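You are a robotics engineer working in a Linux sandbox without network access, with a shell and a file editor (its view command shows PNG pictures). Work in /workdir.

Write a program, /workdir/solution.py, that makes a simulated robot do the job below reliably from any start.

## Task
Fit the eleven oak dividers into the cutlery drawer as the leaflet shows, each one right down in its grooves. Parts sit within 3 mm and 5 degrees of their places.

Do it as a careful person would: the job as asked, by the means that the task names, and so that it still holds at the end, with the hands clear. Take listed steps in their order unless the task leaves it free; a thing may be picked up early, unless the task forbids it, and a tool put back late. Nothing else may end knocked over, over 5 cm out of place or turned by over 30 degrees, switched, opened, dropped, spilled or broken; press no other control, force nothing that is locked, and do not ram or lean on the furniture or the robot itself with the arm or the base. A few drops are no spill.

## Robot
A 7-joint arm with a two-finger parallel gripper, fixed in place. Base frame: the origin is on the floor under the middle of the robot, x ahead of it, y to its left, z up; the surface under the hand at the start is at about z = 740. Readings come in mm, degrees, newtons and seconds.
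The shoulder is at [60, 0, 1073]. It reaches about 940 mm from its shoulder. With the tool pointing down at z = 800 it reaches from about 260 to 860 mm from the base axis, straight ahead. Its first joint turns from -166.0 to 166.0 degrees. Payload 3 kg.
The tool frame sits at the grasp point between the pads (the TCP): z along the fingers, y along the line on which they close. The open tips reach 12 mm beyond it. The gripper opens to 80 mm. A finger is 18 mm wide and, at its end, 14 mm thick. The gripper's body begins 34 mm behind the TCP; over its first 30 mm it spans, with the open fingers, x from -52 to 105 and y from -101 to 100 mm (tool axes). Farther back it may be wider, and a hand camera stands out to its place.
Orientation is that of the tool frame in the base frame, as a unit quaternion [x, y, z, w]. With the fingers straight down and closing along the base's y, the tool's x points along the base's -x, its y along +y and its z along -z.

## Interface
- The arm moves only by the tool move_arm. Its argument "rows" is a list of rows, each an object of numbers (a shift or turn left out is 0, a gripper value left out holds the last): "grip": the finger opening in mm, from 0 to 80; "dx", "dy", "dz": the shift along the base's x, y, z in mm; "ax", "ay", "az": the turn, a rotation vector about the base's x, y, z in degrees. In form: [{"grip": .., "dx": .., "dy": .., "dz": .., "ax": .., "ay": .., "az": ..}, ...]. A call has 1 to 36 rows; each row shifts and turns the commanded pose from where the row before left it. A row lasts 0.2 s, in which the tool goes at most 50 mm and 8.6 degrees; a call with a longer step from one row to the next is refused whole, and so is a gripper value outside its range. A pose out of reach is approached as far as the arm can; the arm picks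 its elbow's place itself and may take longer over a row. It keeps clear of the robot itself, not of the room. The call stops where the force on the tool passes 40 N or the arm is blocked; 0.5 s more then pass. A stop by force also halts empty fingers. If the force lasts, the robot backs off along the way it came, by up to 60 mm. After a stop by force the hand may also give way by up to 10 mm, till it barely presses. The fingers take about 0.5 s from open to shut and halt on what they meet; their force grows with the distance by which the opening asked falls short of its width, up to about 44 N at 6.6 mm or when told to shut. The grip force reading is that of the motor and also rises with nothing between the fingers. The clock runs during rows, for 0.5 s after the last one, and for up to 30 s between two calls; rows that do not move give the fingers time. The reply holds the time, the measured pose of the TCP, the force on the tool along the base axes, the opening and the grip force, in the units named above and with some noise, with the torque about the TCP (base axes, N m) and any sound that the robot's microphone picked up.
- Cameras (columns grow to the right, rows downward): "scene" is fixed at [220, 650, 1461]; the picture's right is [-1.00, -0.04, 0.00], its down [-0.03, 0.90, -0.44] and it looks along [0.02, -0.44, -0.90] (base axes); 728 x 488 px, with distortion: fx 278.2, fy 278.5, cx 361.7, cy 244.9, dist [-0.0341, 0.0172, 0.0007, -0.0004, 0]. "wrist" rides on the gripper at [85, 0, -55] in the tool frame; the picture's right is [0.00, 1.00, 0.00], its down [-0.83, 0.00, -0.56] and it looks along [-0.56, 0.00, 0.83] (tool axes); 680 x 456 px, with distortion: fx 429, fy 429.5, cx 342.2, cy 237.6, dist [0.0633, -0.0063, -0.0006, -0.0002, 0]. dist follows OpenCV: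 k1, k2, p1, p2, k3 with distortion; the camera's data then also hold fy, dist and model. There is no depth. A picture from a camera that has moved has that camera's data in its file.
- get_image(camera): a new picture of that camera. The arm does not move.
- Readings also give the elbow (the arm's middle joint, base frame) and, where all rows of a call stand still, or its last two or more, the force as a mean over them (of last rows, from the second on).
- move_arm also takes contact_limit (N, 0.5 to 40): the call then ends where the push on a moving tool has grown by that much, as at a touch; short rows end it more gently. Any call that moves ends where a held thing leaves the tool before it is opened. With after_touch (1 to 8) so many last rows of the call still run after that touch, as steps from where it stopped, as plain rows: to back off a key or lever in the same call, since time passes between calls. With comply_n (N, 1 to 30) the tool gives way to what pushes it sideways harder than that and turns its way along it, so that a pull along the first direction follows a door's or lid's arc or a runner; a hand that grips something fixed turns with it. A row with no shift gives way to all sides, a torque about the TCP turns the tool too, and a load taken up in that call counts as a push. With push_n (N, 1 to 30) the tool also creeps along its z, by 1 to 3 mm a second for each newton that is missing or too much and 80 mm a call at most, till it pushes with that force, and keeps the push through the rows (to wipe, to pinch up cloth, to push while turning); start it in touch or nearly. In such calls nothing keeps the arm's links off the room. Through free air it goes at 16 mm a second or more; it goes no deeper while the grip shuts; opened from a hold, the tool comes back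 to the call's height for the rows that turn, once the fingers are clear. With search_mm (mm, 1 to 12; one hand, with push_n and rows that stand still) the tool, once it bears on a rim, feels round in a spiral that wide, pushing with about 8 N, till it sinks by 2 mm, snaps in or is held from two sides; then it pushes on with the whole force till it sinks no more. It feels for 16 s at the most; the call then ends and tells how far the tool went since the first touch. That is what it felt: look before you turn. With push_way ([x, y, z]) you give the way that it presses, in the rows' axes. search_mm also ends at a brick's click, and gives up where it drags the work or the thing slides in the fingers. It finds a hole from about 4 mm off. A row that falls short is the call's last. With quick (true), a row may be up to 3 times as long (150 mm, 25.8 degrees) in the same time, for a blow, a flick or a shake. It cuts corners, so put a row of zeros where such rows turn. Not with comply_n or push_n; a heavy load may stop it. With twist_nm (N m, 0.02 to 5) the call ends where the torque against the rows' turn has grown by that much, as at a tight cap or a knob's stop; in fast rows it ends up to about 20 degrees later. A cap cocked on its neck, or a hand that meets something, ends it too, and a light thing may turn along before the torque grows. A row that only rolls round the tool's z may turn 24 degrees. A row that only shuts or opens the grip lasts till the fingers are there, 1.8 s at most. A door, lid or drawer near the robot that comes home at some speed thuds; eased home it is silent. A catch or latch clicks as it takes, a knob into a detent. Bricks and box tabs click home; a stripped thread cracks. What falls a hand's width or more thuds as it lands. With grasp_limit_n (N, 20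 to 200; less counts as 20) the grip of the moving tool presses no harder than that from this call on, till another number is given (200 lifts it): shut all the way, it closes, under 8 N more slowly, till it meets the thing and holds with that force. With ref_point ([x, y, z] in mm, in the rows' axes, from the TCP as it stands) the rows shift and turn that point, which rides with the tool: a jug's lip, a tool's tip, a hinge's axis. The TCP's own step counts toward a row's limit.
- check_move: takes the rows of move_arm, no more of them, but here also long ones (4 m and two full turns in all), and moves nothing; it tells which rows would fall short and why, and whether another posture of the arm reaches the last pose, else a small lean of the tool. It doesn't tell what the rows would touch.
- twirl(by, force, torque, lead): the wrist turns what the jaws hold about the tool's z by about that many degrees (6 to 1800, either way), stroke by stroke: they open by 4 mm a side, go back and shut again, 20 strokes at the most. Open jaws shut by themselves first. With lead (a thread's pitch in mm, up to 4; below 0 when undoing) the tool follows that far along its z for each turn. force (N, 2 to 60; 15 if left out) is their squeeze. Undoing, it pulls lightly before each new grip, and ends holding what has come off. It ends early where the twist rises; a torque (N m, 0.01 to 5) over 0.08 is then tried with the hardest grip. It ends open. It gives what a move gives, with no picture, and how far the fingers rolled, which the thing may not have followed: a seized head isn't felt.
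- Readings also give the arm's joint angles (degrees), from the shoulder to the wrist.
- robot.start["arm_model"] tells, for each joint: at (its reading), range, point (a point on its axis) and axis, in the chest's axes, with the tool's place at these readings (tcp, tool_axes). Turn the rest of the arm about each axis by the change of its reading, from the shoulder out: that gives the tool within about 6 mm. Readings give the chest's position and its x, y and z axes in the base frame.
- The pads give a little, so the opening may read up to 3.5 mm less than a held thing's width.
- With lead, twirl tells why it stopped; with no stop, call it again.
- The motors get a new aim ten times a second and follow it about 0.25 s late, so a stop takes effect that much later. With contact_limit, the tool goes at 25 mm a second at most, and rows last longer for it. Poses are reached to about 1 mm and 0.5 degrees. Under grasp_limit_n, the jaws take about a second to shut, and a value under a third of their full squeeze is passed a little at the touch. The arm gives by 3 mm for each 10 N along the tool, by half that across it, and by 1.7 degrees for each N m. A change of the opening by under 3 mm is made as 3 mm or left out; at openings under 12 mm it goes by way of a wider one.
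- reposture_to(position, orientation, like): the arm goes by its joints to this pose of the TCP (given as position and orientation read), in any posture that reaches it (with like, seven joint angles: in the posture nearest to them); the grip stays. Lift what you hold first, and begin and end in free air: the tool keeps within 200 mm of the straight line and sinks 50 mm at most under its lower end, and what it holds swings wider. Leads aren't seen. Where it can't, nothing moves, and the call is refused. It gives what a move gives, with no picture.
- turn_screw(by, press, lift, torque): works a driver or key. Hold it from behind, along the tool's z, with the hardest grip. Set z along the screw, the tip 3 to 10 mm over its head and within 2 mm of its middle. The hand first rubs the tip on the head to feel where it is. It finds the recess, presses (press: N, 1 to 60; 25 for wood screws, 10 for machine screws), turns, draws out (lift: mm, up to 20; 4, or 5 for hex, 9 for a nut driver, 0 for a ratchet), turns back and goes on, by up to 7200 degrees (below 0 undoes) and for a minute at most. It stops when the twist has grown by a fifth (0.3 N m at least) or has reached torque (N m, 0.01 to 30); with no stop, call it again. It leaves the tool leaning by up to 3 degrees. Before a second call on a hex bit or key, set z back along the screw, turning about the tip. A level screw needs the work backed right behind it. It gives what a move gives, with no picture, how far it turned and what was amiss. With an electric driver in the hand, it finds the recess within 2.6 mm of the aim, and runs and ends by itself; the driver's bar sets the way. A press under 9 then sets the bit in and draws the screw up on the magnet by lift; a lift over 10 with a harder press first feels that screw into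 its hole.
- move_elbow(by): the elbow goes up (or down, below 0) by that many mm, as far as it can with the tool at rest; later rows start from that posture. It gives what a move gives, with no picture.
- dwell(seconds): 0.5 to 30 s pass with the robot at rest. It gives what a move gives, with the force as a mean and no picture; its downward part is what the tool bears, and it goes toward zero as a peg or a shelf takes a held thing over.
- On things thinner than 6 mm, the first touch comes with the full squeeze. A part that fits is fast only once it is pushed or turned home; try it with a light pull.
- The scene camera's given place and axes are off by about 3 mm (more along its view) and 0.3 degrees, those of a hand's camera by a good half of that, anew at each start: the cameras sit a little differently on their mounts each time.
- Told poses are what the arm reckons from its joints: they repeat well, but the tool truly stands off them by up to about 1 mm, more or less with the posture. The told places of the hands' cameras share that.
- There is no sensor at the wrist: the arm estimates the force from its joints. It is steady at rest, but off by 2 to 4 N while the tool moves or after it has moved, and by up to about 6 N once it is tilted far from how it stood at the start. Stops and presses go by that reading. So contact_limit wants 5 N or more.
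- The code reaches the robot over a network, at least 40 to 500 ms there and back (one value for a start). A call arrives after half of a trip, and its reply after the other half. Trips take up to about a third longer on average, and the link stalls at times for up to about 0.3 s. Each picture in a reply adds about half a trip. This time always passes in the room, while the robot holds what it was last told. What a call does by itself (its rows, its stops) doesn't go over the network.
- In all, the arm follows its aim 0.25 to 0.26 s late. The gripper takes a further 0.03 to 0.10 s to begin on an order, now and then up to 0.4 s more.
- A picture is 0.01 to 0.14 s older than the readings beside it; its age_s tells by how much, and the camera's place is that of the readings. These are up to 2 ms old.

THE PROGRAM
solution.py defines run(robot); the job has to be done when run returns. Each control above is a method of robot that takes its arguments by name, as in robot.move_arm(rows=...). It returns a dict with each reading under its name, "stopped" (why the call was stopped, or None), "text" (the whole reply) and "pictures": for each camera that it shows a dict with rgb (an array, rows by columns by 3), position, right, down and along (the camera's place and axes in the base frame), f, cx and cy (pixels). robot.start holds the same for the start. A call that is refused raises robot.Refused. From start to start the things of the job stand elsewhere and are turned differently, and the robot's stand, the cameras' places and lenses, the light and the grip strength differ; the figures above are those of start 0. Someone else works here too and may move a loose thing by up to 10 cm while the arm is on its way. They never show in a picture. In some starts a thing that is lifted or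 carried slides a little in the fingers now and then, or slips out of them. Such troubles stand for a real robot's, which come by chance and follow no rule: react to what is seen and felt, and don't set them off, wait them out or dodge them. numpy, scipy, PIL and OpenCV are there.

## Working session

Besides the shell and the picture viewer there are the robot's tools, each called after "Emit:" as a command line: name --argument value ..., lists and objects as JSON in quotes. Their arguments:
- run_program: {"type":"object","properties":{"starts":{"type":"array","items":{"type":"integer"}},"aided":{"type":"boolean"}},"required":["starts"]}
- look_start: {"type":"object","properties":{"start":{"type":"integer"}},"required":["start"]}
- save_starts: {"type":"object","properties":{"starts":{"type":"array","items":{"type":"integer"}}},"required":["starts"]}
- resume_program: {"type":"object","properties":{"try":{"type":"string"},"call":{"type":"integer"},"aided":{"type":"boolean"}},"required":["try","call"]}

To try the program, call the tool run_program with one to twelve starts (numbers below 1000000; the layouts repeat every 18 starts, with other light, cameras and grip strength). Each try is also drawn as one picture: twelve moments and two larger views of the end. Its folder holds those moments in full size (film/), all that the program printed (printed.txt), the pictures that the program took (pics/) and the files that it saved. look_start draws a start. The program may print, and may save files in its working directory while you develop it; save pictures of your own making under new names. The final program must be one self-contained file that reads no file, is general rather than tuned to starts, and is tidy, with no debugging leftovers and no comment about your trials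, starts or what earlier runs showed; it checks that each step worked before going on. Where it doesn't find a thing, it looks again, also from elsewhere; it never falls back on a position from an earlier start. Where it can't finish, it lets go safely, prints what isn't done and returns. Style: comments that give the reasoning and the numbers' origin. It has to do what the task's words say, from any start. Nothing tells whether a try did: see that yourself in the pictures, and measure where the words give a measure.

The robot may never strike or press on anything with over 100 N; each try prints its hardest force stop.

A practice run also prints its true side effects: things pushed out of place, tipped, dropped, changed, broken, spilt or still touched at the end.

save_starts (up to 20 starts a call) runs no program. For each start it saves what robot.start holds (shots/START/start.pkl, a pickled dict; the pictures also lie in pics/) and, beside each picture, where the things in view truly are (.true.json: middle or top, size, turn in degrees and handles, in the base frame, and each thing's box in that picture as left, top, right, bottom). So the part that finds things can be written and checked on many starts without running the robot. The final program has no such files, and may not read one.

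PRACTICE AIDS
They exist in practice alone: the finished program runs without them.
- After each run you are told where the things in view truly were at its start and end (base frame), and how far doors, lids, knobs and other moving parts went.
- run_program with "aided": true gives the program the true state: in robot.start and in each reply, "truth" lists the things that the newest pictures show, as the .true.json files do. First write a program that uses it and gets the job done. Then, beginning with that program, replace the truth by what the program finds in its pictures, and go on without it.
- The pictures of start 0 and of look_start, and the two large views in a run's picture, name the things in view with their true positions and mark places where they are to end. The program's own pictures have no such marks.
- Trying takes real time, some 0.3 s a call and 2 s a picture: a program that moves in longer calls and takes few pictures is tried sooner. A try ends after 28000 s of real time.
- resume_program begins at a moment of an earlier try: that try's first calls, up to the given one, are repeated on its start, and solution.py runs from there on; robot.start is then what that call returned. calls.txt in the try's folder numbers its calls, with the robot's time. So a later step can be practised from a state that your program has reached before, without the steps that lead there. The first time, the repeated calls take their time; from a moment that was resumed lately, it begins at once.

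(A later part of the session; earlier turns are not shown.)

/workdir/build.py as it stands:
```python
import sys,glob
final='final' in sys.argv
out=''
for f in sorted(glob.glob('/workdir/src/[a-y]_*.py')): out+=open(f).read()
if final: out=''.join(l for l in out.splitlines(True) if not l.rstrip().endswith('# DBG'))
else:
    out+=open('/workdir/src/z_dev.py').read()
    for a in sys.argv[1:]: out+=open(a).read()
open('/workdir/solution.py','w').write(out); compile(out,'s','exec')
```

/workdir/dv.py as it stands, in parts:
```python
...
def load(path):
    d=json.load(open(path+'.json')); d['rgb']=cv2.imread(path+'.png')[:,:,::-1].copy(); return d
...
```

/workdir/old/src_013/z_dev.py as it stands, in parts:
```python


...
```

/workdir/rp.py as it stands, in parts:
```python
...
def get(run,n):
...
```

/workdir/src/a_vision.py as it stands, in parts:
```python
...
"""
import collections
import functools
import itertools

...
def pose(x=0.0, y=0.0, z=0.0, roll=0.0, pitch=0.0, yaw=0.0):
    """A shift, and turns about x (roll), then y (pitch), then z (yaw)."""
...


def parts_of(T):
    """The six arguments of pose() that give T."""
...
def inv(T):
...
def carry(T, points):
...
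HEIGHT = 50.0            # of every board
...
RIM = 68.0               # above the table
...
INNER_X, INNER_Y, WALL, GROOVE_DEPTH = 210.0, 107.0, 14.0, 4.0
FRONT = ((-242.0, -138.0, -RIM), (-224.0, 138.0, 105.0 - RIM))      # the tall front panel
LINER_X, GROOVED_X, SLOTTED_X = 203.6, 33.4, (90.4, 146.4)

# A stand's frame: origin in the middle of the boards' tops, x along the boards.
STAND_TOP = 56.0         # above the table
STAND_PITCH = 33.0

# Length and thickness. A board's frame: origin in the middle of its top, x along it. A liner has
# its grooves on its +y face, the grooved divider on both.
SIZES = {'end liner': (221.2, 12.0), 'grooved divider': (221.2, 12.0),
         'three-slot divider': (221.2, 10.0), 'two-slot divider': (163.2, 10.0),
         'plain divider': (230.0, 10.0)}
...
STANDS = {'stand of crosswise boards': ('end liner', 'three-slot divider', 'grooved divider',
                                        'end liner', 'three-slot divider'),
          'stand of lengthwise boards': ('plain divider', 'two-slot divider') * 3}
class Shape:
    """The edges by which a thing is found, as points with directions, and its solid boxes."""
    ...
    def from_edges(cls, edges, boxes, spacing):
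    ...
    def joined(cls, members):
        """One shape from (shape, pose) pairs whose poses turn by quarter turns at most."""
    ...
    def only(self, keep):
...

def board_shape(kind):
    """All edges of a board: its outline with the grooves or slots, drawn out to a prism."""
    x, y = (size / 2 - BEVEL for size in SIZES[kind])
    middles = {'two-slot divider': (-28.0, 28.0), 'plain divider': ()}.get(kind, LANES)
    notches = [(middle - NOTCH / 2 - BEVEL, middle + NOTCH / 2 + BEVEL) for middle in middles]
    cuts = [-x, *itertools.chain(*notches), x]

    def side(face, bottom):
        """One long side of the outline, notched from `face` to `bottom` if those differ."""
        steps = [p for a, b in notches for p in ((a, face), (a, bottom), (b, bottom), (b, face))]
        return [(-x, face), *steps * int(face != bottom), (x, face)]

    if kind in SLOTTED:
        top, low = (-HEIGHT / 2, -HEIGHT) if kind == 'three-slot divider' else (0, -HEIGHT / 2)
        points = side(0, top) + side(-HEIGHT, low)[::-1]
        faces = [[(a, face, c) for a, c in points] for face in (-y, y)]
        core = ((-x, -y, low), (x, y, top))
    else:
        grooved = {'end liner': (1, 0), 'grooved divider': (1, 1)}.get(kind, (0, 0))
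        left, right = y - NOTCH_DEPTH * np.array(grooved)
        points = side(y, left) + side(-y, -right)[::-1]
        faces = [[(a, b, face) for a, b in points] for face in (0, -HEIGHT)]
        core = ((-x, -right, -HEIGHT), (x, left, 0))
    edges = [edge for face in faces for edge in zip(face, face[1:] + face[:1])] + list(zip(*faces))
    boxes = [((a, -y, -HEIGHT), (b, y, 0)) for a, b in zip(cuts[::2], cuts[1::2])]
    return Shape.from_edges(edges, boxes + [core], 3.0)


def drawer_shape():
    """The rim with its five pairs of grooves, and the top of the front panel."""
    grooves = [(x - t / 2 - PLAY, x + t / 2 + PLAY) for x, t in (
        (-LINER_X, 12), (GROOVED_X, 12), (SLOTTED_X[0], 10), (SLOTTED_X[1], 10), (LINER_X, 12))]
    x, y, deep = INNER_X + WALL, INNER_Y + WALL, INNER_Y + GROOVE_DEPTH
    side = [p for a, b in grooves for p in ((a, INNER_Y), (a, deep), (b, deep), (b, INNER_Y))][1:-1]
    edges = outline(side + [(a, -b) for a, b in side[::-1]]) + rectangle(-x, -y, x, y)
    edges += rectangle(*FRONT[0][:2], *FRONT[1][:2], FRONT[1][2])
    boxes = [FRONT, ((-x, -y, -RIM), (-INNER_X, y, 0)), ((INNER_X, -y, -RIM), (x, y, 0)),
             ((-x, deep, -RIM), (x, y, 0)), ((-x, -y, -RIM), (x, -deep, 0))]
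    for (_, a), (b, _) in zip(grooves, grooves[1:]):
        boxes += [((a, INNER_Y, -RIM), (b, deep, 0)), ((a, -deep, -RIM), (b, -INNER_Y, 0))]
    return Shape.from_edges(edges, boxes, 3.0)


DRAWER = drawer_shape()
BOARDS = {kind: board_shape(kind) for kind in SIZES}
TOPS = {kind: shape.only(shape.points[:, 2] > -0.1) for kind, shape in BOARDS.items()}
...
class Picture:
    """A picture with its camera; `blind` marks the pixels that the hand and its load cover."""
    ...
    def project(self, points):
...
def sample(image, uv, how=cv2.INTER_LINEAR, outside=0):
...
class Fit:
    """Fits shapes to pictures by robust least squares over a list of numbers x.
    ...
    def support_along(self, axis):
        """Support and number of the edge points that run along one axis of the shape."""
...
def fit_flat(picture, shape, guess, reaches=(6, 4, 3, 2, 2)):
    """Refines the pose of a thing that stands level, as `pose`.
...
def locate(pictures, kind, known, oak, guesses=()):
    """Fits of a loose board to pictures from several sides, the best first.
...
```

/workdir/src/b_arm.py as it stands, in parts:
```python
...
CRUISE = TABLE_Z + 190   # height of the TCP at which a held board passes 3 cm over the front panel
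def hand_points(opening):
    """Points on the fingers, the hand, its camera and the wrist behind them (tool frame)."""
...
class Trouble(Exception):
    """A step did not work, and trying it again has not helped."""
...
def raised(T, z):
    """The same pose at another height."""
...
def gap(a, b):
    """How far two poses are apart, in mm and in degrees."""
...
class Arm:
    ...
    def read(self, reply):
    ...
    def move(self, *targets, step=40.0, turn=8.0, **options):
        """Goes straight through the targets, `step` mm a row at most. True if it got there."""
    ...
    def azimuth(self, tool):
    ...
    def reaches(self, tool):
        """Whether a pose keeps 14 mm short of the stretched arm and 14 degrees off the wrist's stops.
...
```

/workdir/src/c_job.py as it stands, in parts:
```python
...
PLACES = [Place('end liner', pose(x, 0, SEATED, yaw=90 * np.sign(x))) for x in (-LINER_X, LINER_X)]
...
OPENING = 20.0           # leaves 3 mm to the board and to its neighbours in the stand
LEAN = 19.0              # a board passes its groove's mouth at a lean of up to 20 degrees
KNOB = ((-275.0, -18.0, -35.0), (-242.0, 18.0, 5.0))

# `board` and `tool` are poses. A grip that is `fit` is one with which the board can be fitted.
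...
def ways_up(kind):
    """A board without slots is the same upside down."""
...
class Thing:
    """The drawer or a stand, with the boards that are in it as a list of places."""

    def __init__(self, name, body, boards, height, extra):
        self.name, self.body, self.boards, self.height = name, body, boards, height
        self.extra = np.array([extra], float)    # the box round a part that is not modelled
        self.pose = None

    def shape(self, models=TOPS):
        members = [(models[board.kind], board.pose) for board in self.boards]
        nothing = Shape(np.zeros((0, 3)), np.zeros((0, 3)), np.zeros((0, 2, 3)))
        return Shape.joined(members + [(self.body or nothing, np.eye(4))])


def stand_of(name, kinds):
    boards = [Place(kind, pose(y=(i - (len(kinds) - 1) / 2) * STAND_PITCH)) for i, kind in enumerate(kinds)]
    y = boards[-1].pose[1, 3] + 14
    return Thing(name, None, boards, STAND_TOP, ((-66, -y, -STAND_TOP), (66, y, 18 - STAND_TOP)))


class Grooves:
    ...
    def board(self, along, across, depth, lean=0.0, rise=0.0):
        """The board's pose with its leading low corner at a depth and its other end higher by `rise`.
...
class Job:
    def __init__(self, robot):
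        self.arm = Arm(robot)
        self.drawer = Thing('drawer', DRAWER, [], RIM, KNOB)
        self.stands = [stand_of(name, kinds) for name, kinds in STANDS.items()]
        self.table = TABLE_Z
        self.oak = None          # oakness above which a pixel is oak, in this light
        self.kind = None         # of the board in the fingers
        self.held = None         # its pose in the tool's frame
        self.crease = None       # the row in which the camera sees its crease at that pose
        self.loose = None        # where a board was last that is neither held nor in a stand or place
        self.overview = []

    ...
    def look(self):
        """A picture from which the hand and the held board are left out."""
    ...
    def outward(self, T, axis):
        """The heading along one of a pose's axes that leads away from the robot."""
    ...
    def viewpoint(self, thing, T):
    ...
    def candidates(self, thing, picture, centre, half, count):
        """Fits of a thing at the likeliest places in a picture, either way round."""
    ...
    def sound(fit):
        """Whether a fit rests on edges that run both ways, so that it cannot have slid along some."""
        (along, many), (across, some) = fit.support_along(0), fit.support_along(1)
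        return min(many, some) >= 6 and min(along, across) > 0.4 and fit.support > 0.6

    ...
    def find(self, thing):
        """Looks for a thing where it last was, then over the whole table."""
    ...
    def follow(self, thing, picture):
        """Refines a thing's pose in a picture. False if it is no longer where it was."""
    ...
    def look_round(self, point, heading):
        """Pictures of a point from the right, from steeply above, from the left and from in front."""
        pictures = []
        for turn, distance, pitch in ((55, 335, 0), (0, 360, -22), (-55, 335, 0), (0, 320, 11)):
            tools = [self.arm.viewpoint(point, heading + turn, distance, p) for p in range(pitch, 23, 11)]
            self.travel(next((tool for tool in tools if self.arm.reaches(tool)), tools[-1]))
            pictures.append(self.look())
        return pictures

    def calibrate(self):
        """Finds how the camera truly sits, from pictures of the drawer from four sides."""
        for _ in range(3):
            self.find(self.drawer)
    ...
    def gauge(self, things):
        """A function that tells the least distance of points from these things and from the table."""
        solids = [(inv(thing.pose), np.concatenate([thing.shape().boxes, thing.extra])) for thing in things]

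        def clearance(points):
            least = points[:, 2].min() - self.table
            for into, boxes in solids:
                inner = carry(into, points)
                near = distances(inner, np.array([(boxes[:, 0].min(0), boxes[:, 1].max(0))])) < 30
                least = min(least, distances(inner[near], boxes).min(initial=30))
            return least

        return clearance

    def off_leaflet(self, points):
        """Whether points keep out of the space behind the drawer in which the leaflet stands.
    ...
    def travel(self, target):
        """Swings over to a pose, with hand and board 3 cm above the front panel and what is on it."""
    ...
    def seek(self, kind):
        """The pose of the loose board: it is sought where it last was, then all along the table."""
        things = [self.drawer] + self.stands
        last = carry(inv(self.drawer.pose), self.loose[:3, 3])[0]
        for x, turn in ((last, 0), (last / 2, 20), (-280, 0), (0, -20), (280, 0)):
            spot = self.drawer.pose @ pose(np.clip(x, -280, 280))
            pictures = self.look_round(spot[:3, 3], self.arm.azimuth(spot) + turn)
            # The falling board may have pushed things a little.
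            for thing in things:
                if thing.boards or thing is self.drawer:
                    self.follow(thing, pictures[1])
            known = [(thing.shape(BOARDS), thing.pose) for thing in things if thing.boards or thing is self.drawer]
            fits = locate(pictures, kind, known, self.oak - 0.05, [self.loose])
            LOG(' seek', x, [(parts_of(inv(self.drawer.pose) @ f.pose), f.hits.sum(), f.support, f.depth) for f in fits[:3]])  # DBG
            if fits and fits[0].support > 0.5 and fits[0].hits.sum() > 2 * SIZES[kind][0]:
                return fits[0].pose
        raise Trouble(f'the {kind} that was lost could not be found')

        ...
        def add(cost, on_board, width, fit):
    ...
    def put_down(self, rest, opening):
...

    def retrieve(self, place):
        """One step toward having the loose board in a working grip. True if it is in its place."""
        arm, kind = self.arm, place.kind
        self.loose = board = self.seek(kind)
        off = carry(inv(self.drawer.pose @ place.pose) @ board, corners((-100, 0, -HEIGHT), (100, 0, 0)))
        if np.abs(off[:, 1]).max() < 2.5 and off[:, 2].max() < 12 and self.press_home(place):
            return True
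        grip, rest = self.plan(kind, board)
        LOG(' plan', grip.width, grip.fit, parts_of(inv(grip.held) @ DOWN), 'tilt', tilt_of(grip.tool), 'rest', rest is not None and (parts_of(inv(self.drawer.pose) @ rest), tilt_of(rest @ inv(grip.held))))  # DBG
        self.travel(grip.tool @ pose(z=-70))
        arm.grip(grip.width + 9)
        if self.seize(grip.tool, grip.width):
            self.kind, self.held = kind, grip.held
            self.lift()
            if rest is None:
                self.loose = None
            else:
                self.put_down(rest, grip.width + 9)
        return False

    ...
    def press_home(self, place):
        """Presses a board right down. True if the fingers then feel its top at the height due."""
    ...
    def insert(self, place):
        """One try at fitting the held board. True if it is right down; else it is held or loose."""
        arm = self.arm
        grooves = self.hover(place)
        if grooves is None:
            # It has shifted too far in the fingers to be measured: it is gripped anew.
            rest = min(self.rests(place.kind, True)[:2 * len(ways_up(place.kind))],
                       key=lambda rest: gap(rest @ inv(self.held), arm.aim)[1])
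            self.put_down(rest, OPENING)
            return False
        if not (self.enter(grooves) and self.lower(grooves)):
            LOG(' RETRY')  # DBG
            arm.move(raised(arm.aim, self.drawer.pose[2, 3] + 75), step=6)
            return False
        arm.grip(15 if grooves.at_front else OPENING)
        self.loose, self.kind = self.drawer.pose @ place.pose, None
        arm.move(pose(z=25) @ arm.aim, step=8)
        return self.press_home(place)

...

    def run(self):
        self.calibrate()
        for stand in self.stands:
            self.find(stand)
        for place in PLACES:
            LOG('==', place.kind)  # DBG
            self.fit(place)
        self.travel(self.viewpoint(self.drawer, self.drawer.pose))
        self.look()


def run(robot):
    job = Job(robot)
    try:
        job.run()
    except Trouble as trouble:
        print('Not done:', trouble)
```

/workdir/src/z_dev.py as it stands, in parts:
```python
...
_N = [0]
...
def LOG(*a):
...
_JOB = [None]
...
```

View /workdir/v/p.jpg

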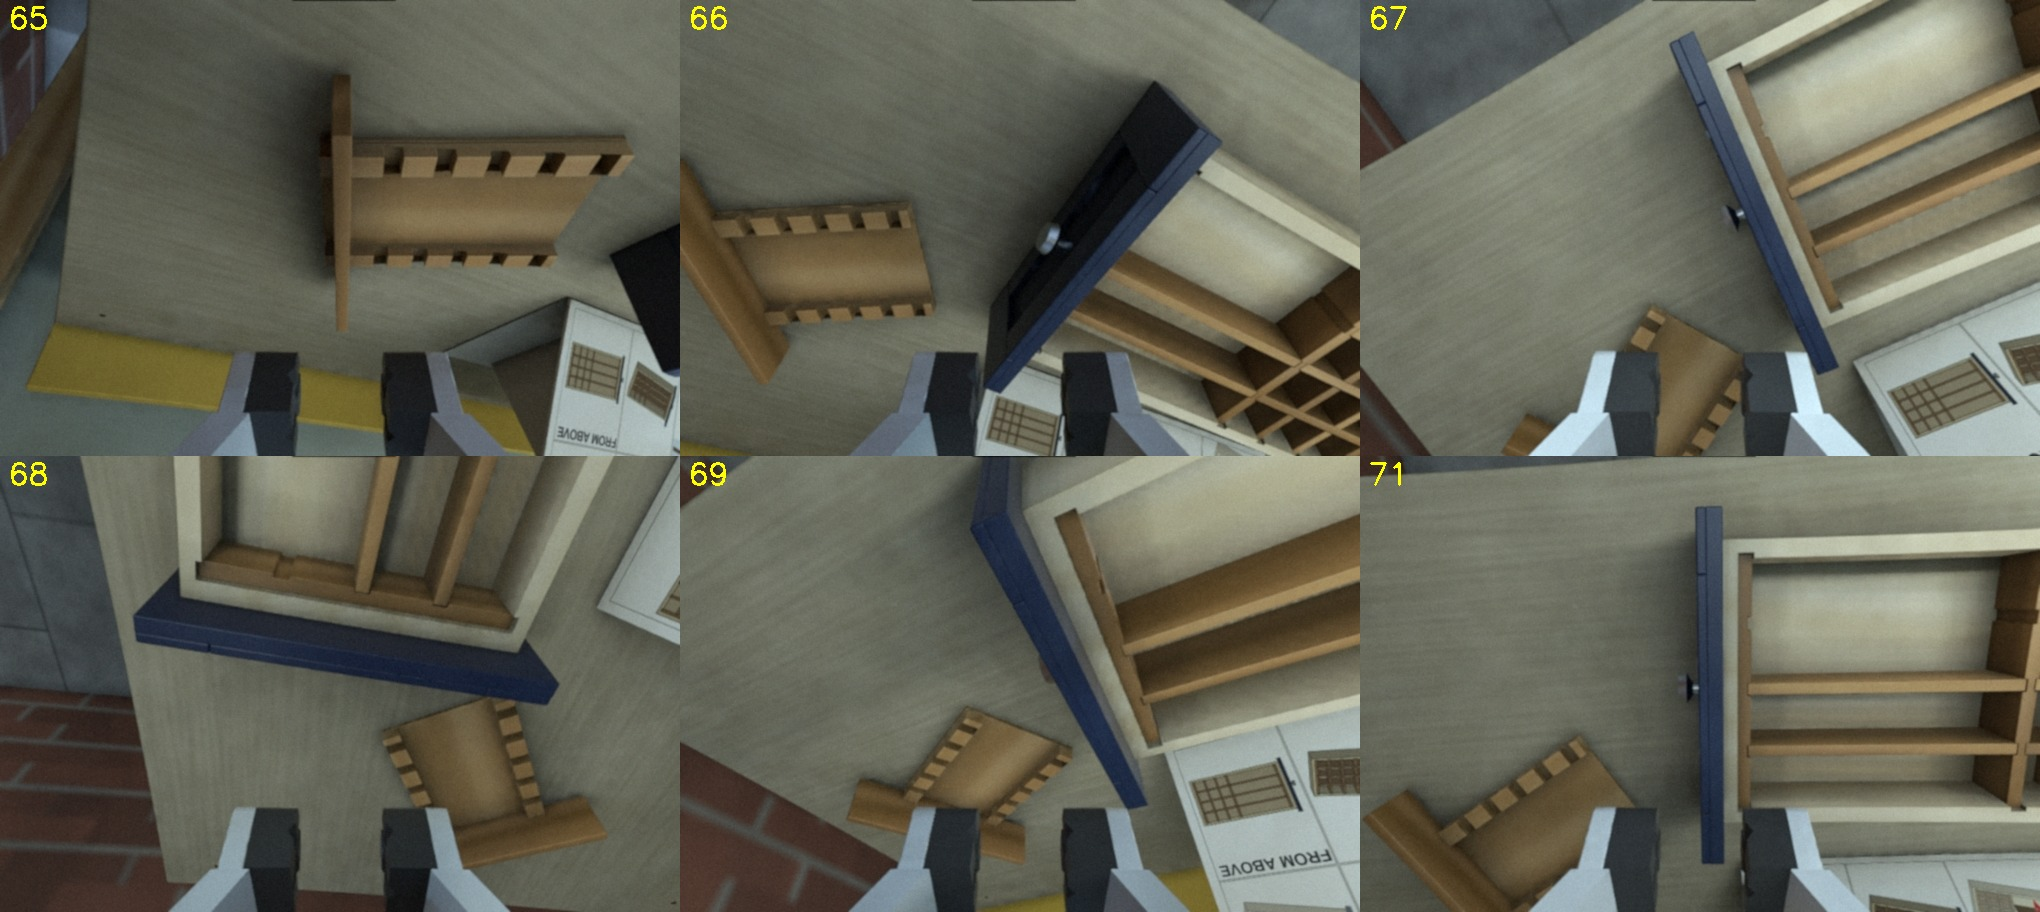

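```bash
cd /workdir && cat > st.py <<'E'
from rp import *
out=[]
for n,i in ((65,2),(66,2),(69,2),(83,1),(85,1),(84,1)):
    p,s=get('014_start15',n); T=s['things'][i][0]
    ax=np.arange(-110,110,0.4); ay=np.arange(-80,80,0.4)
    g=np.stack([*np.meshgrid(ay,ax,indexing='ij'),np.full((len(ay),len(ax)),18-STAND_TOP)],-1)
    im=sample(p.data['rgb'][:,:,::-1].astype(np.float32),p.project(carry(T,g)),cv2.INTER_CUBIC); im=np.clip(im*1.6,0,255).astype(np.uint8).copy()
    for v in range(-100,101,10):
        cv2.line(im,(int((v+110)/.4),0),(int((v+110)/.4),12 if v%50 else 25),(0,255,255),1)
    for v in range(-70,71,10):
        cv2.line(im,(0,int((v+80)/.4)),(12 if v%50 else 25,int((v+80)/.4)),(0,255,255),1)
    out.append(im)
cv2.imwrite('v/p.jpg',np.vstack([np.hstack(out[:3]),np.hstack(out[3:])]))
E
python st.py; sed -n 325,350p src/a_vision.py
```

```text
    `views` lists (picture, shape); `poses(x)` gives each shape's pose in its camera's frame.
    x starts at 0 and is drawn back toward it by `spread`, its expected size. The edges are
    matched anew for each of the `reaches`. `support` is the share of the visible edge points that
    lie on an edge of the picture, `error` the standard deviation that is left in x.
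    """

    def __init__(self, views, poses, spread, reaches=(4, 3, 2, 2)):
        x, prior = np.zeros(len(spread)), 1 / np.square(spread, dtype=float)
        for reach in reaches:
            matches = [Match(*view, T, reach) for view, T in zip(views, poses(x))]

            def misses(x):
                return np.concatenate([m.misses(T) for m, T in zip(matches, poses(x))])

            start = left = misses(x)
            J = np.array([(misses(x + 0.01 * e) - start) / 0.01 for e in np.eye(len(x))]).T
            trust = np.concatenate([m.weights for m in matches])
            for scale in np.linspace(reach / 2, reach / 5, 5):
                weighted = J.T * (trust / (1 + (left / scale) ** 2))
                normal = weighted @ J + np.diag(prior)
                step = -np.linalg.solve(normal, weighted @ start + prior * x)
                left = start + J @ step
            x = x + step
        self.x, self.error = x, np.sqrt(np.diag(np.linalg.inv(normal)))
        self.points = np.concatenate([m.points for m in matches])
        self.along = np.concatenate([m.along for m in matches])
```

View /workdir/v/p.jpg

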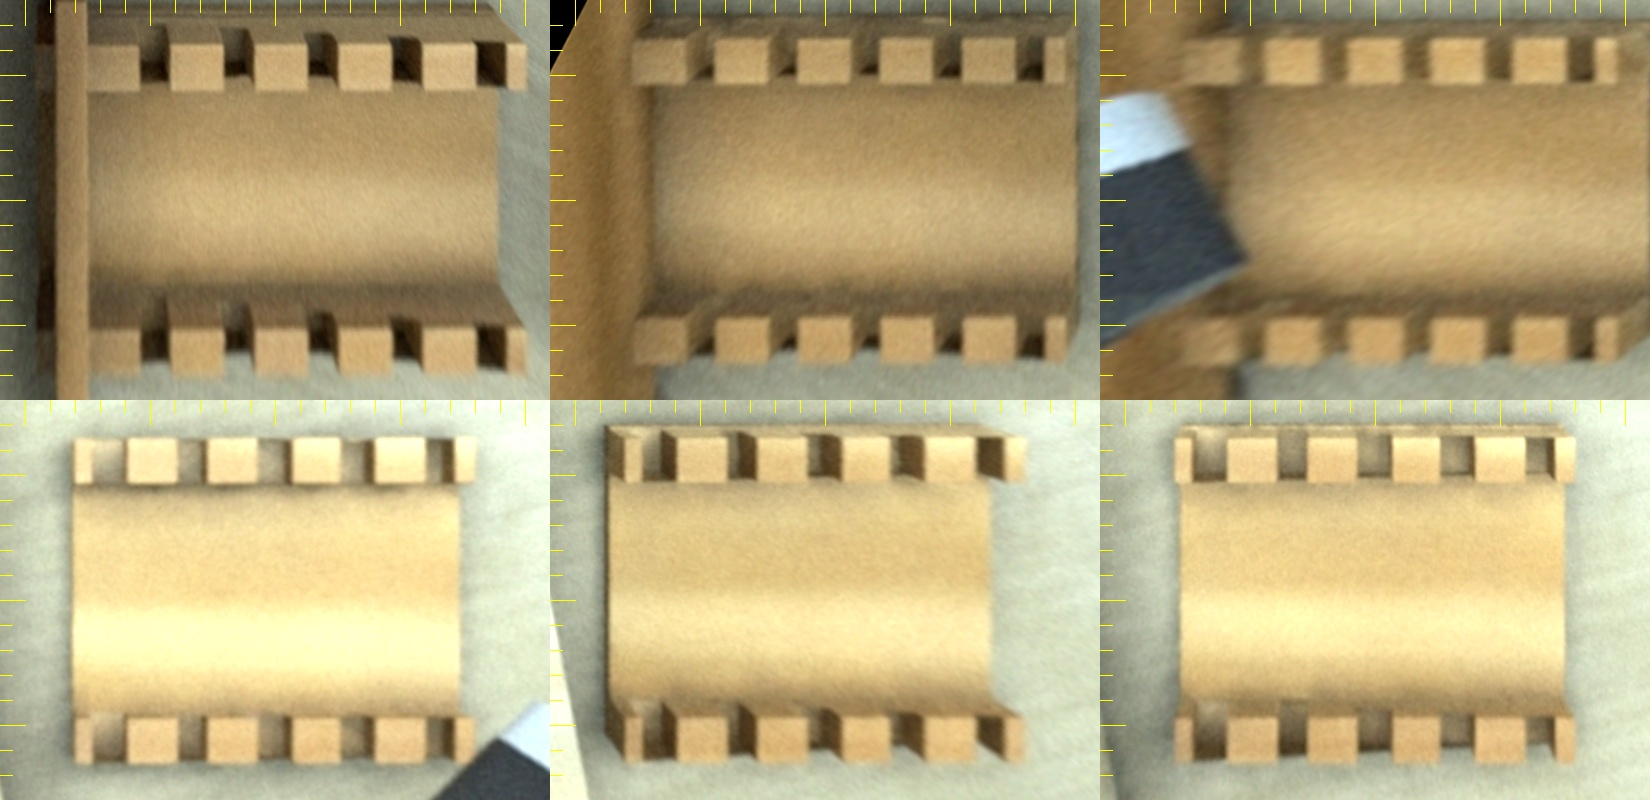

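```bash
cd /workdir && python - <<'E'
import re
s=open('src/a_vision.py').read()
s=s.replace("""STAND_PITCH = 33.0
""","""STAND_PITCH = 33.0
COMB_X, COMB_TOP, PLATE_TOP = (47.0, 65.0), 18.0 - STAND_TOP, 6.0 - STAND_TOP
""")
s=s.replace('''def board_shape(kind):''','''def prism(faces):
    """The edges of two outlines and those that join them."""
    return [edge for face in faces for edge in zip(face, face[1:] + face[:1])] + list(zip(*faces))


def board_shape(kind):''')
s=s.replace("""    edges = [edge for face in faces for edge in zip(face, face[1:] + face[:1])] + list(zip(*faces))
    boxes = [((a, -y, -HEIGHT), (b, y, 0)) for a, b in zip(cuts[::2], cuts[1::2])]
    return Shape.from_edges(edges, boxes + [core], 3.0)
""","""    boxes = [((a, -y, -HEIGHT), (b, y, 0)) for a, b in zip(cuts[::2], cuts[1::2])]
    return Shape.from_edges(prism(faces), boxes + [core], 3.0)


def stand_shape(slots):
    \"\"\"A plate with two combs; `slots` lists the middles and thicknesses of the boards.\"\"\"
    x, y = COMB_X[1], slots[-1][0] + 14
    cuts = [-y, *(middle + side * (thickness / 2 + 1) for middle, thickness in slots for side in (-1, 1)), y]
    teeth = [(a, c, b, d) for a, b in (COMB_X, (-x, -COMB_X[0])) for c, d in zip(cuts[::2], cuts[1::2])]
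    solids = [(tooth, PLATE_TOP, COMB_TOP) for tooth in teeth] + [((-x, -y, x, y), -STAND_TOP, PLATE_TOP)]
    edges = [prism([[(*p, z) for p in ((a, c), (b, c), (b, d), (a, d))] for z in heights])
             for (a, c, b, d), *heights in solids]
    boxes = [((a, c, low), (b, d, high)) for (a, c, b, d), low, high in solids]
    return Shape.from_edges(sum(edges, []), boxes, 3.0)
""")
open('src/a_vision.py','w').write(s)
E
python build.py; cat > st.py <<'E'
from rp import *
import re
for run in ('014_start15','014_start3','013_start7','013_start9'):
    L=open(glob.glob(f'data/{run}*/log.txt')[0]).read().splitlines(); n=0
    for l in L:
        if 'PIC' in l: n=int(l.split()[1])
        if l.startswith(' follow stand'):
            p,s=get(run,n); i=1 if 'crosswise' in l else 2
            T,B=s['things'][i]; kinds=list(STANDS.values())[i-1]
            slots=[((j-(len(kinds)-1)/2)*33,SIZES[k][1]) for j,k in enumerate(kinds)]
            body=stand_shape(slots); top=body.only((np.abs(body.points[:,2]-COMB_TOP)<.1))
            a=fit_flat(p,Shape.joined([(TOPS[k],P) for k,P in B]),T); b=fit_flat(p,Shape.joined([(TOPS[k],P) for k,P in B]+[(top,np.eye(4))]),T)
            t=b.hits[b.points[:,2]<-30]
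            print(run,n,len(B),f'{a.support:.2f} {b.support:.2f} teeth {t.mean():.2f} {len(t)}',[round(b.support_along(k)[0],2) for k in (0,1)],(b.x-a.x).round(1))
E
python st.py | sed 's/np.float64//g' | awk 'NR%2==1'
```

```text
014_start15 11 5 0.99 0.96 teeth 0.87 141 [(0.97), (0.93)] [-0. -0.  0. -0.]
014_start15 24 3 0.99 0.96 teeth 0.91 204 [(0.97), (0.92)] [ 0. -0.  0. -0.]
014_start15 34 1 0.99 0.96 teeth 0.96 256 [(0.97), (0.95)] [ 0.  -0.   0.1  0. ]
014_start15 40 6 0.76 0.77 teeth 0.78 156 [(0.76), (0.83)] [0. 0. 0. 0.]
014_start15 50 4 0.75 0.77 teeth 0.81 244 [(0.73), (0.92)] [ 0.2 -0.  -0.1  0. ]
014_start15 60 2 0.89 0.65 teeth 0.89 292 [(0.53), (0.94)] [-0.1  0.9  3.  -0. ]
014_start3 11 5 1.00 0.98 teeth 0.91 152 [(0.98), (0.98)] [-0.  0. -0.  0.]
014_start3 16 4 0.78 0.80 teeth 0.84 192 [(0.74), (0.99)] [ 0.1  0.  -0.1  0. ]
014_start3 26 2 1.00 0.95 teeth 0.89 224 [(0.93), (0.99)] [ 0.1  0.1 -0.1  0. ]
014_start3 36 6 0.99 0.96 teeth 0.83 156 [(0.98), (0.78)] [0. 0. 0. 0.]
014_start3 46 4 0.98 0.93 teeth 0.85 252 [(0.96), (0.81)] [ 0.  -0.  -0.1  0. ]
014_start3 56 2 0.91 0.95 teeth 0.98 292 [(0.94), (0.98)] [0.1 0.  0.  0. ]
013_start7 11 5 0.98 0.97 teeth 0.89 140 [(0.98), (0.93)] [-0. -0.  0. -0.]
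013_start7 19 3 1.00 0.97 teeth 0.94 204 [(0.99), (0.92)] [-0.1 -0.   0.  -0. ]
013_start7 29 1 1.00 0.98 teeth 0.99 256 [(0.99), (0.97)] [-0.2 -0.1  0.5 -0. ]
013_start7 39 5 0.99 0.95 teeth 0.86 224 [(0.96), (0.92)] [ 0.1  0.   0.1 -0. ]
013_start7 49 3 0.98 0.99 teeth 0.99 264 [(1.0), (0.98)] [ 0.1 -0.   0.1 -0. ]
013_start7 59 1 0.96 0.98 teeth 0.99 324 [(0.98), (0.99)] [-0.3  0.1  0.5  0.1]
013_start9 13 5 0.84 0.86 teeth 0.94 140 [(0.84), (0.93)] [ 0.1 -0.   0.   0. ]
013_start9 21 3 0.70 0.73 teeth 0.82 204 [(0.64), (0.98)] [ 0.1 -0.2  0.1 -0.1]
013_start9 33 1 1.00 0.99 teeth 0.98 256 [(0.99), (0.98)] [0.1 0.1 0.1 0. ]
013_start9 42 5 0.98 0.95 teeth 0.86 224 [(0.97), (0.84)] [0.1 0.  0.  0. ]
013_start9 50 3 0.90 0.94 teeth 0.96 264 [(0.93), (0.95)] [0.  0.  0.1 0. ]
013_start9 60 1 0.91 0.96 teeth 0.98 324 [(0.96), (0.96)] [-0.   0.  -0.1  0.1]
```

```bash
cd /workdir && cat lay.py | head -20; cat > wall.py <<'E'
from rp import *
from lay import layout
out=[]
for s in (1,3,9,15):
    st=pickle.load(open(f'shots/{s}/start.pkl','rb')); p=Picture(st['pictures']['scene'])
    row=[]
    for z in (740,0):
        ax=np.arange(-300,1500,4.); ay=np.arange(1100,-900,-4.)
        g=np.stack([*np.meshgrid(ax,ay),np.full((len(ay),len(ax)),z)],-1)
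        im=sample(p.data['rgb'][:,:,::-1],p.project(g)).copy()
        for v in range(-800,1001,200): cv2.line(im,(0,(1100-v)//4),(450 if v==0 else 15,(1100-v)//4),(0,255,255),1)
        for v in range(-200,1401,200): cv2.line(im,((v+300)//4,0),((v+300)//4,500 if v==0 else 15),(0,255,255),1)
        row.append(im)
    out.append(np.vstack(row))
cv2.imwrite('v/p.jpg',np.hstack(out))
E
python wall.py
```

```text
import json, numpy as np
def layout(s):
    T={}
    for c in ('scene','wrist'):
        for t in json.load(open(f'/workdir/shots/{s}/pics/000_{c}.true.json'))['things']: T[(t['name'],tuple(t['centre']))]=t
    T=list(T.values()); d=[t for t in T if t['name'].startswith('drawer')][0]
    a=np.radians(d['yaw']); u=np.array([np.cos(a),np.sin(a)]); c=np.array(d['centre'][:2])+18.5*u
    g=[t for t in T if t['name'].startswith('grooved')][0]; B=[t for t in T if t['name'][:3] in('two','pla')]
    return (*c,d['yaw']),(*g['centre'][:2],g['yaw']),(*np.mean([t['centre'][:2] for t in B],0),B[0]['yaw']),T
if __name__=='__main__':
  for s in range(18):
    D,A,B,T=layout(s); a=np.radians(D[2]); R=np.array([[np.cos(a),np.sin(a)],[-np.sin(a),np.cos(a)]])
    o=[]
    for t in T:
        if 'divider' in t['name'] or 'liner' in t['name']:
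            q=R@(np.array(t['centre'][:2])-D[:2])
            if -242-125<q[0]<0: o.append((t['name'][:5],round(-242-q[0]),round(q[1]),round((t['yaw']-D[2])%180-90)))
    print(s,sorted(o,key=lambda x:x[1]))
```

View /workdir/v/p.jpg

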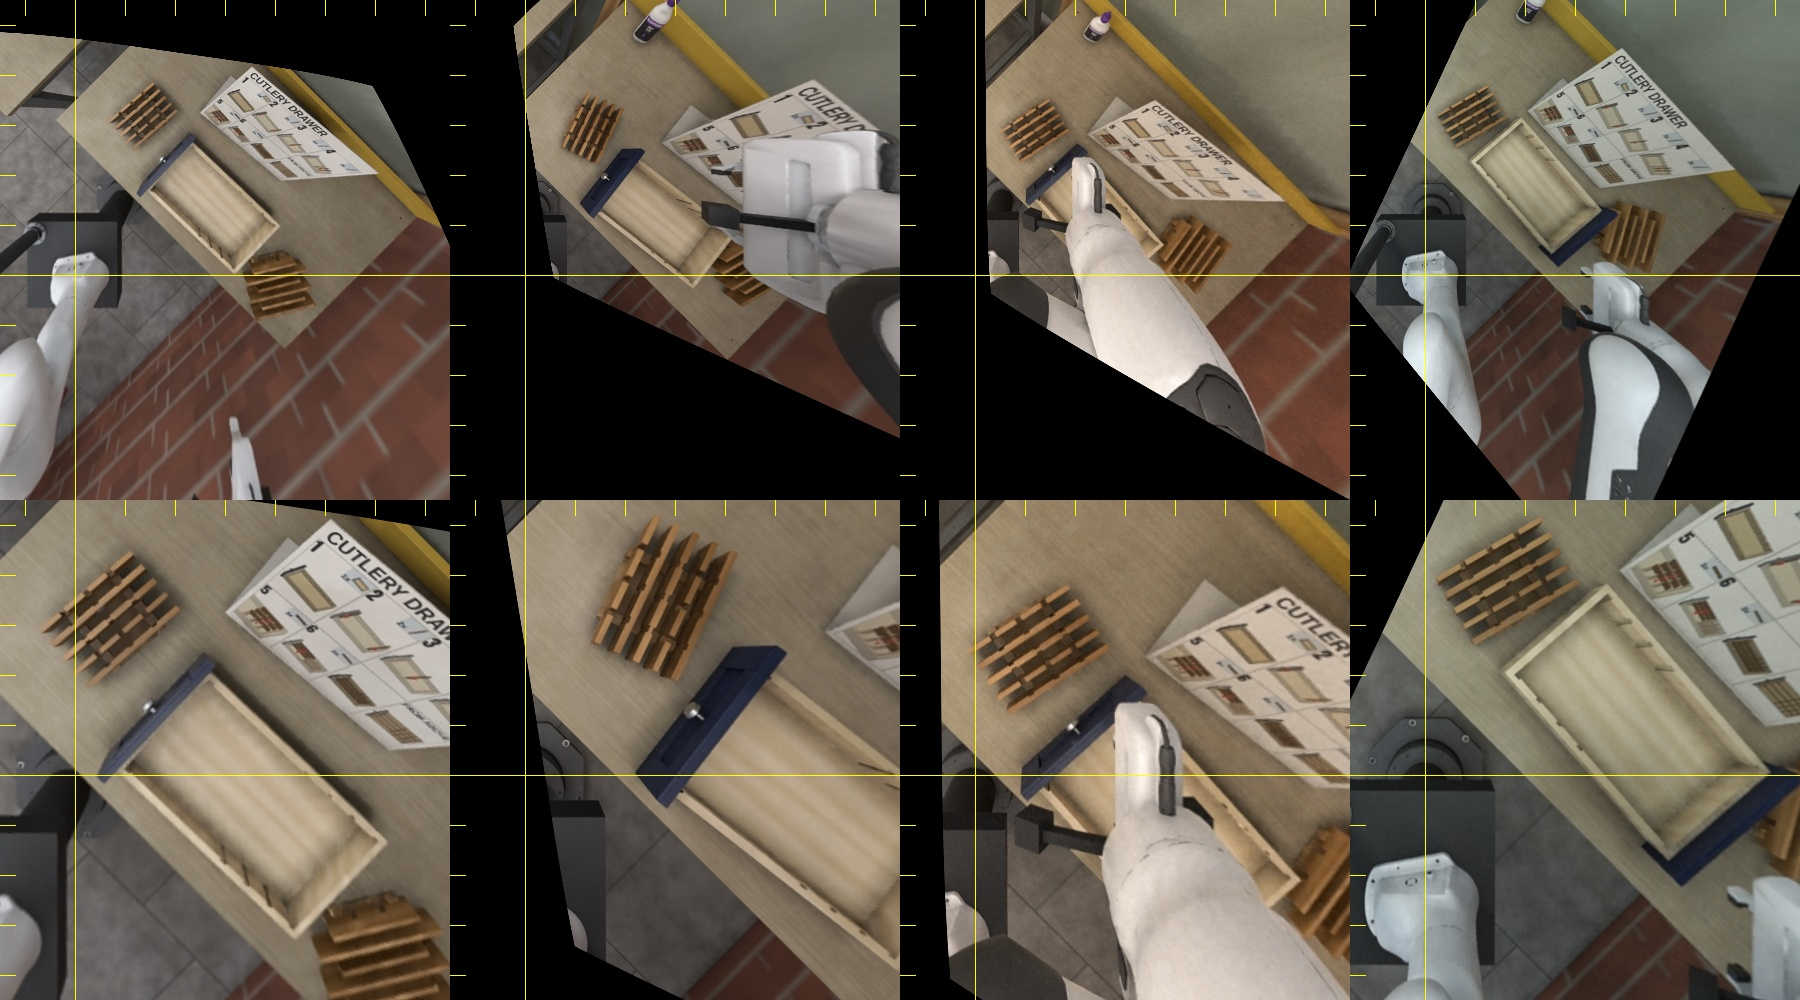

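```bash
cd /workdir && python - <<'E'
def sub(path, pairs):
    s=open(path).read()
    for a,b in pairs:
        assert s.count(a)==1,(a,s.count(a))
        s=s.replace(a,b)
    open(path,'w').write(s)
sub('src/a_vision.py',[
("""the tall front panel
""","""the tall front panel
KNOB = ((-272.0, -15.0, -32.0), (-242.0, 15.0, 0.0))
"""),
("boxes = [FRONT, ((-x","boxes = [FRONT, KNOB, ((-x"),
])
sub('src/c_job.py',[
("KNOB = ((-275.0, -18.0, -35.0), (-242.0, 18.0, 5.0))\n",""),
('''    def __init__(self, name, body, boards, height, extra):
        self.name, self.body, self.boards, self.height = name, body, boards, height
        self.extra = np.array([extra], float)    # the box round a part that is not modelled
        self.pose = None

    def shape(self, models=TOPS):
        members = [(models[board.kind], board.pose) for board in self.boards]
        nothing = Shape(np.zeros((0, 3)), np.zeros((0, 3)), np.zeros((0, 2, 3)))
        return Shape.joined(members + [(self.body or nothing, np.eye(4))])
''','''    def __init__(self, name, body, boards, height, level):
        self.name, self.body, self.boards, self.height = name, body, boards, height
        self.top = body.only(body.points[:, 2] > level - 0.1)
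        self.pose = None

    def shape(self):
        """The edges of the top faces, which show in any light."""
        return Shape.joined([(TOPS[b.kind], b.pose) for b in self.boards] + [(self.top, np.eye(4))])

    def whole(self):
        return Shape.joined([(BOARDS[b.kind], b.pose) for b in self.boards] + [(self.body, np.eye(4))])
'''),
('''    y = boards[-1].pose[1, 3] + 14
    return Thing(name, None, boards, STAND_TOP, ((-66, -y, -STAND_TOP), (66, y, 18 - STAND_TOP)))
''','''    body = stand_shape([(board.pose[1, 3], SIZES[board.kind][1]) for board in boards])
    return Thing(name, body, boards, STAND_TOP, COMB_TOP)
'''),
("Thing('drawer', DRAWER, [], RIM, KNOB)","Thing('drawer', DRAWER, [], RIM, 0)"),
("min(along, across) > 0.4 and fit.support > 0.6","min(along, across) > 0.4 and fit.support > 0.55"),
('''        pictures = []
        for turn, distance, pitch in ((55, 335, 0), (0, 360, -22), (-55, 335, 0), (0, 320, 11)):
            tools = [self.arm.viewpoint(point, heading + turn, distance, p) for p in range(pitch, 23, 11)]
            self.travel(next((tool for tool in tools if self.arm.reaches(tool)), tools[-1]))
            pictures.append(self.look())
''','''        pictures = []
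        for turn, distance, pitch in ((55, 335, 0), (0, 360, -22), (-55, 335, 0), (0, 320, 11)):
            tools = [self.arm.viewpoint(point, heading + share * turn, distance + back, p)
                     for back in (0, 60, 120) for share in (1, 0.6) for p in range(pitch, 23, 11)]
            tools = [tool for tool in tools if self.arm.reaches(tool)
                     and self.off_leaflet(carry(tool, hand_points(self.arm.width)))]
            if tools:
                self.travel(tools[0])
                pictures.append(self.look())
'''),
("(inv(thing.pose), np.concatenate([thing.shape().boxes, thing.extra])) for","(inv(thing.pose), thing.shape().boxes) for"),
('''        things = [self.drawer] + self.stands
        last = carry(inv(self.drawer.pose), self.loose[:3, 3])[0]
        for x, turn in ((last, 0), (last / 2, 20), (-280, 0), (0, -20), (280, 0)):
            spot = self.drawer.pose @ pose(np.clip(x, -280, 280))
            pictures = self.look_round(spot[:3, 3], self.arm.azimuth(spot) + turn)
            # The falling board may have pushed things a little.
            for thing in things:
                if thing.boards or thing is self.drawer:
                    self.follow(thing, pictures[1])
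            known = [(thing.shape(BOARDS), thing.pose) for thing in things if thing.boards or thing is self.drawer]
            fits = locate(pictures, kind, known, self.oak - 0.05, [self.loose])
            LOG(' seek', x, [(parts_of(inv(self.drawer.pose) @ f.pose), f.hits.sum(), f.support, f.depth) for f in fits[:3]])  # DBG
''','''        things = [self.drawer] + self.stands
        spots = [self.loose @ pose(z=-HEIGHT / 2)] * 2 + [self.drawer.pose @ pose(x) for x in (-300, 0, 300)]
        for spot, turn in zip(spots, (0, 25, 0, -20, 0)):
            spot = raised(spot, min(spot[2, 3], self.table + 50))
            pictures = self.look_round(spot[:3, 3], self.arm.azimuth(spot) + turn)
            # The falling board may have pushed things a little.
            for thing in things:
                self.follow(thing, pictures[1])
            known = [(thing.whole(), thing.pose) for thing in things]
            fits = locate(pictures, kind, known, self.oak - 0.05, [self.loose])
            LOG(' seek', len(pictures), [(parts_of(inv(self.drawer.pose) @ f.pose), f.hits.sum(), f.support, f.depth) for f in fits[:3]])  # DBG
'''),
('''            # It has shifted too far in the fingers to be measured: it is gripped anew.
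            rest = min(self.rests(place.kind, True)[:2 * len(ways_up(place.kind))],
                       key=lambda rest: gap(rest @ inv(self.held), arm.aim)[1])
            self.put_down(rest, OPENING)
            return False
''','''            # It has shifted too far in the fingers to be measured: it is gripped anew.
            self.set_aside()
            return False
'''),
('''    def retrieve(self, place):''','''    def set_aside(self):
        """Stands the held board on the front panel."""
        rests = self.rests(self.kind, True)[:2 * len(ways_up(self.kind))]
        self.put_down(min(rests, key=lambda rest: gap(rest @ inv(self.held), self.arm.aim)[1]), OPENING)

    def retrieve(self, place):'''),
('''    def run(self):
        self.calibrate()''','''    def doubtful(self):
        """The places whose boards do not look right down in them, seen from four sides."""
        drawer = self.drawer
        self.find(drawer)
        pictures = self.look_round(drawer.pose[:3, 3], self.outward(drawer.pose, 1))
        places = []
        for place in drawer.boards:
            top = TOPS[place.kind]
            top = Shape(top.points, top.along, np.sort(carry(inv(place.pose), drawer.shape().boxes), 1))
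            fit = Fit([(picture, top) for picture in pictures],
                      lambda x: [inv(picture.camera) @ drawer.pose @ place.pose @ pose(0, *x[:2], pitch=x[2])
                                 for picture in pictures], (0.5, 3, 1), (5, 4, 3, 2, 2))
            proud = fit.x[1] + abs(np.radians(fit.x[2])) * SIZES[place.kind][0] / 2
            LOG(' final', place.kind, fit.x, proud, fit.support)  # DBG
            if fit.support < 0.5 or proud > 2:
                places.append(place)
        return places

    def run(self):
        self.calibrate()'''),
('''        self.travel(self.viewpoint(self.drawer, self.drawer.pose))
        self.look()


def run(robot):
    job = Job(robot)
    try:
        job.run()
    except Trouble as trouble:
        print('Not done:', trouble)''','''        for place in self.doubtful():
            if not self.press_home(place):
                raise Trouble(f'a {place.kind} is not right down in its grooves')

    def withdraw(self):
        """Lets go of a board that is still held, and raises the hand clear of everything."""
        arm = self.arm
        with contextlib.suppress(Trouble, Slipped, arm.robot.Refused):
            if self.kind:
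                self.set_aside()
        with contextlib.suppress(Slipped, arm.robot.Refused):
            arm.move(raised(arm.aim, max(arm.aim[2, 3], CRUISE + 40)), step=20)


def run(robot):
    job = Job(robot)
    try:
        job.run()
    except (Trouble, robot.Refused) as trouble:
        missing = [place.kind for place in PLACES[len(job.drawer.boards):]]
        print(f'Not done: {trouble}. Still to be fitted: {", ".join(missing) or "none"}.')
    job.withdraw()'''),
])
sub('src/a_vision.py',[("import collections\n","import collections\nimport contextlib\n")])
E
cat > dropper.py <<'E'


class _Dropper:
    """Practice only: opens the fingers at a random row of each board's first carry."""
    def __init__(self, robot):
        self._r = robot; self.done = set(); self.left = None
        self.rng = np.random.default_rng(int(robot.start['pictures']['wrist']['rgb'][::40, ::40].sum()) + _SEED)
    def __getattr__(self, n): return getattr(self._r, n)
    def move_arm(self, rows, **o):
        job = _JOB[0]; n = len(job.drawer.boards)
        if job.kind and n not in self.done and 'contact_limit' not in o and 'grip' not in rows[0]:
            if self.left is None:
                self.left = int(self.rng.integers(4, 52)) if self.rng.random() < _P else 999
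            if self.left < len(rows) - 1:
                k = self.left; rows = [dict(r) for r in rows[:k + 2]]; rows[k]['grip'] = 17.0
                self.done.add(n); self.left = None
                self._r.move_arm(rows=rows); LOG(' DROP', n, job.kind)
                return self._r.move_arm(rows=[{'grip': 0.0}, {'dz': 0.0}])
            self.left = max(self.left - len(rows), 0)
        elif job.kind and 'contact_limit' in o:
            self.done.add(n); self.left = None
        return self._r.move_arm(rows=rows, **o)
    def get_image(self, camera):
        r = self._r.get_image(camera=camera)
        if 'truth' in r: _pk.dump(r['truth'], open(f't{_N[0] + 1:03d}.pkl', 'wb'))
        return r
_SEED, _P = 0, 1.0
_run = run
def run(robot): _run(_Dropper(robot))
E
python build.py dropper.py && python - <<'E'
from rp import *
# offline: stand finding with the new model on saved surveys
for run in ('014_start3','014_start15'):
    for n in range(1,12):
        p,s=get(run,n)
        if n in (9,10):
            th=stand_of(*list(STANDS.items())[n-9]); j=Job.__new__(Job); j.drawer=None; j.table=s['table']; j.oak=s['oak']
            T=get(run,12)[1]['things'][n-8][0]
            print(run,n,[(parts_of(inv(T)@f.pose)[[0,1,5]].round(1),f.hits.sum(),round(f.support,2)) for f in j.candidates(th,p,T[:3,3],130,3)])
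E
```

```text
014_start3 9 [(array([  0.2, -35.4,  -0. ]), np.int64(880), np.float64(0.96)), (array([  0.2,  -2.4, 180. ]), np.int64(697), np.float64(0.76)), (array([-55.9, -35.3,   0. ]), np.int64(569), np.float64(0.72))]
014_start3 10 [(array([-0., -0.,  0.]), np.int64(931), np.float64(0.93)), (array([-23.3,   0. ,   0. ]), np.int64(745), np.float64(0.75)), (array([24.2, -0. , -0. ]), np.int64(715), np.float64(0.71))]
014_start15 9 [(array([-0.1, -0.4, -0. ]), np.int64(865), np.float64(0.95)), (array([ -0.1,  32.5, 180. ]), np.int64(688), np.float64(0.75)), (array([-56.1,  -0.4,  -0. ]), np.int64(564), np.float64(0.7))]
014_start15 10 [(array([0.1, 0. , 0. ]), np.int64(920), np.float64(0.92)), (array([-17.8,   0. ,   0. ]), np.int64(813), np.float64(0.81)), (array([18., -0., -0.]), np.int64(785), np.float64(0.78))]
```

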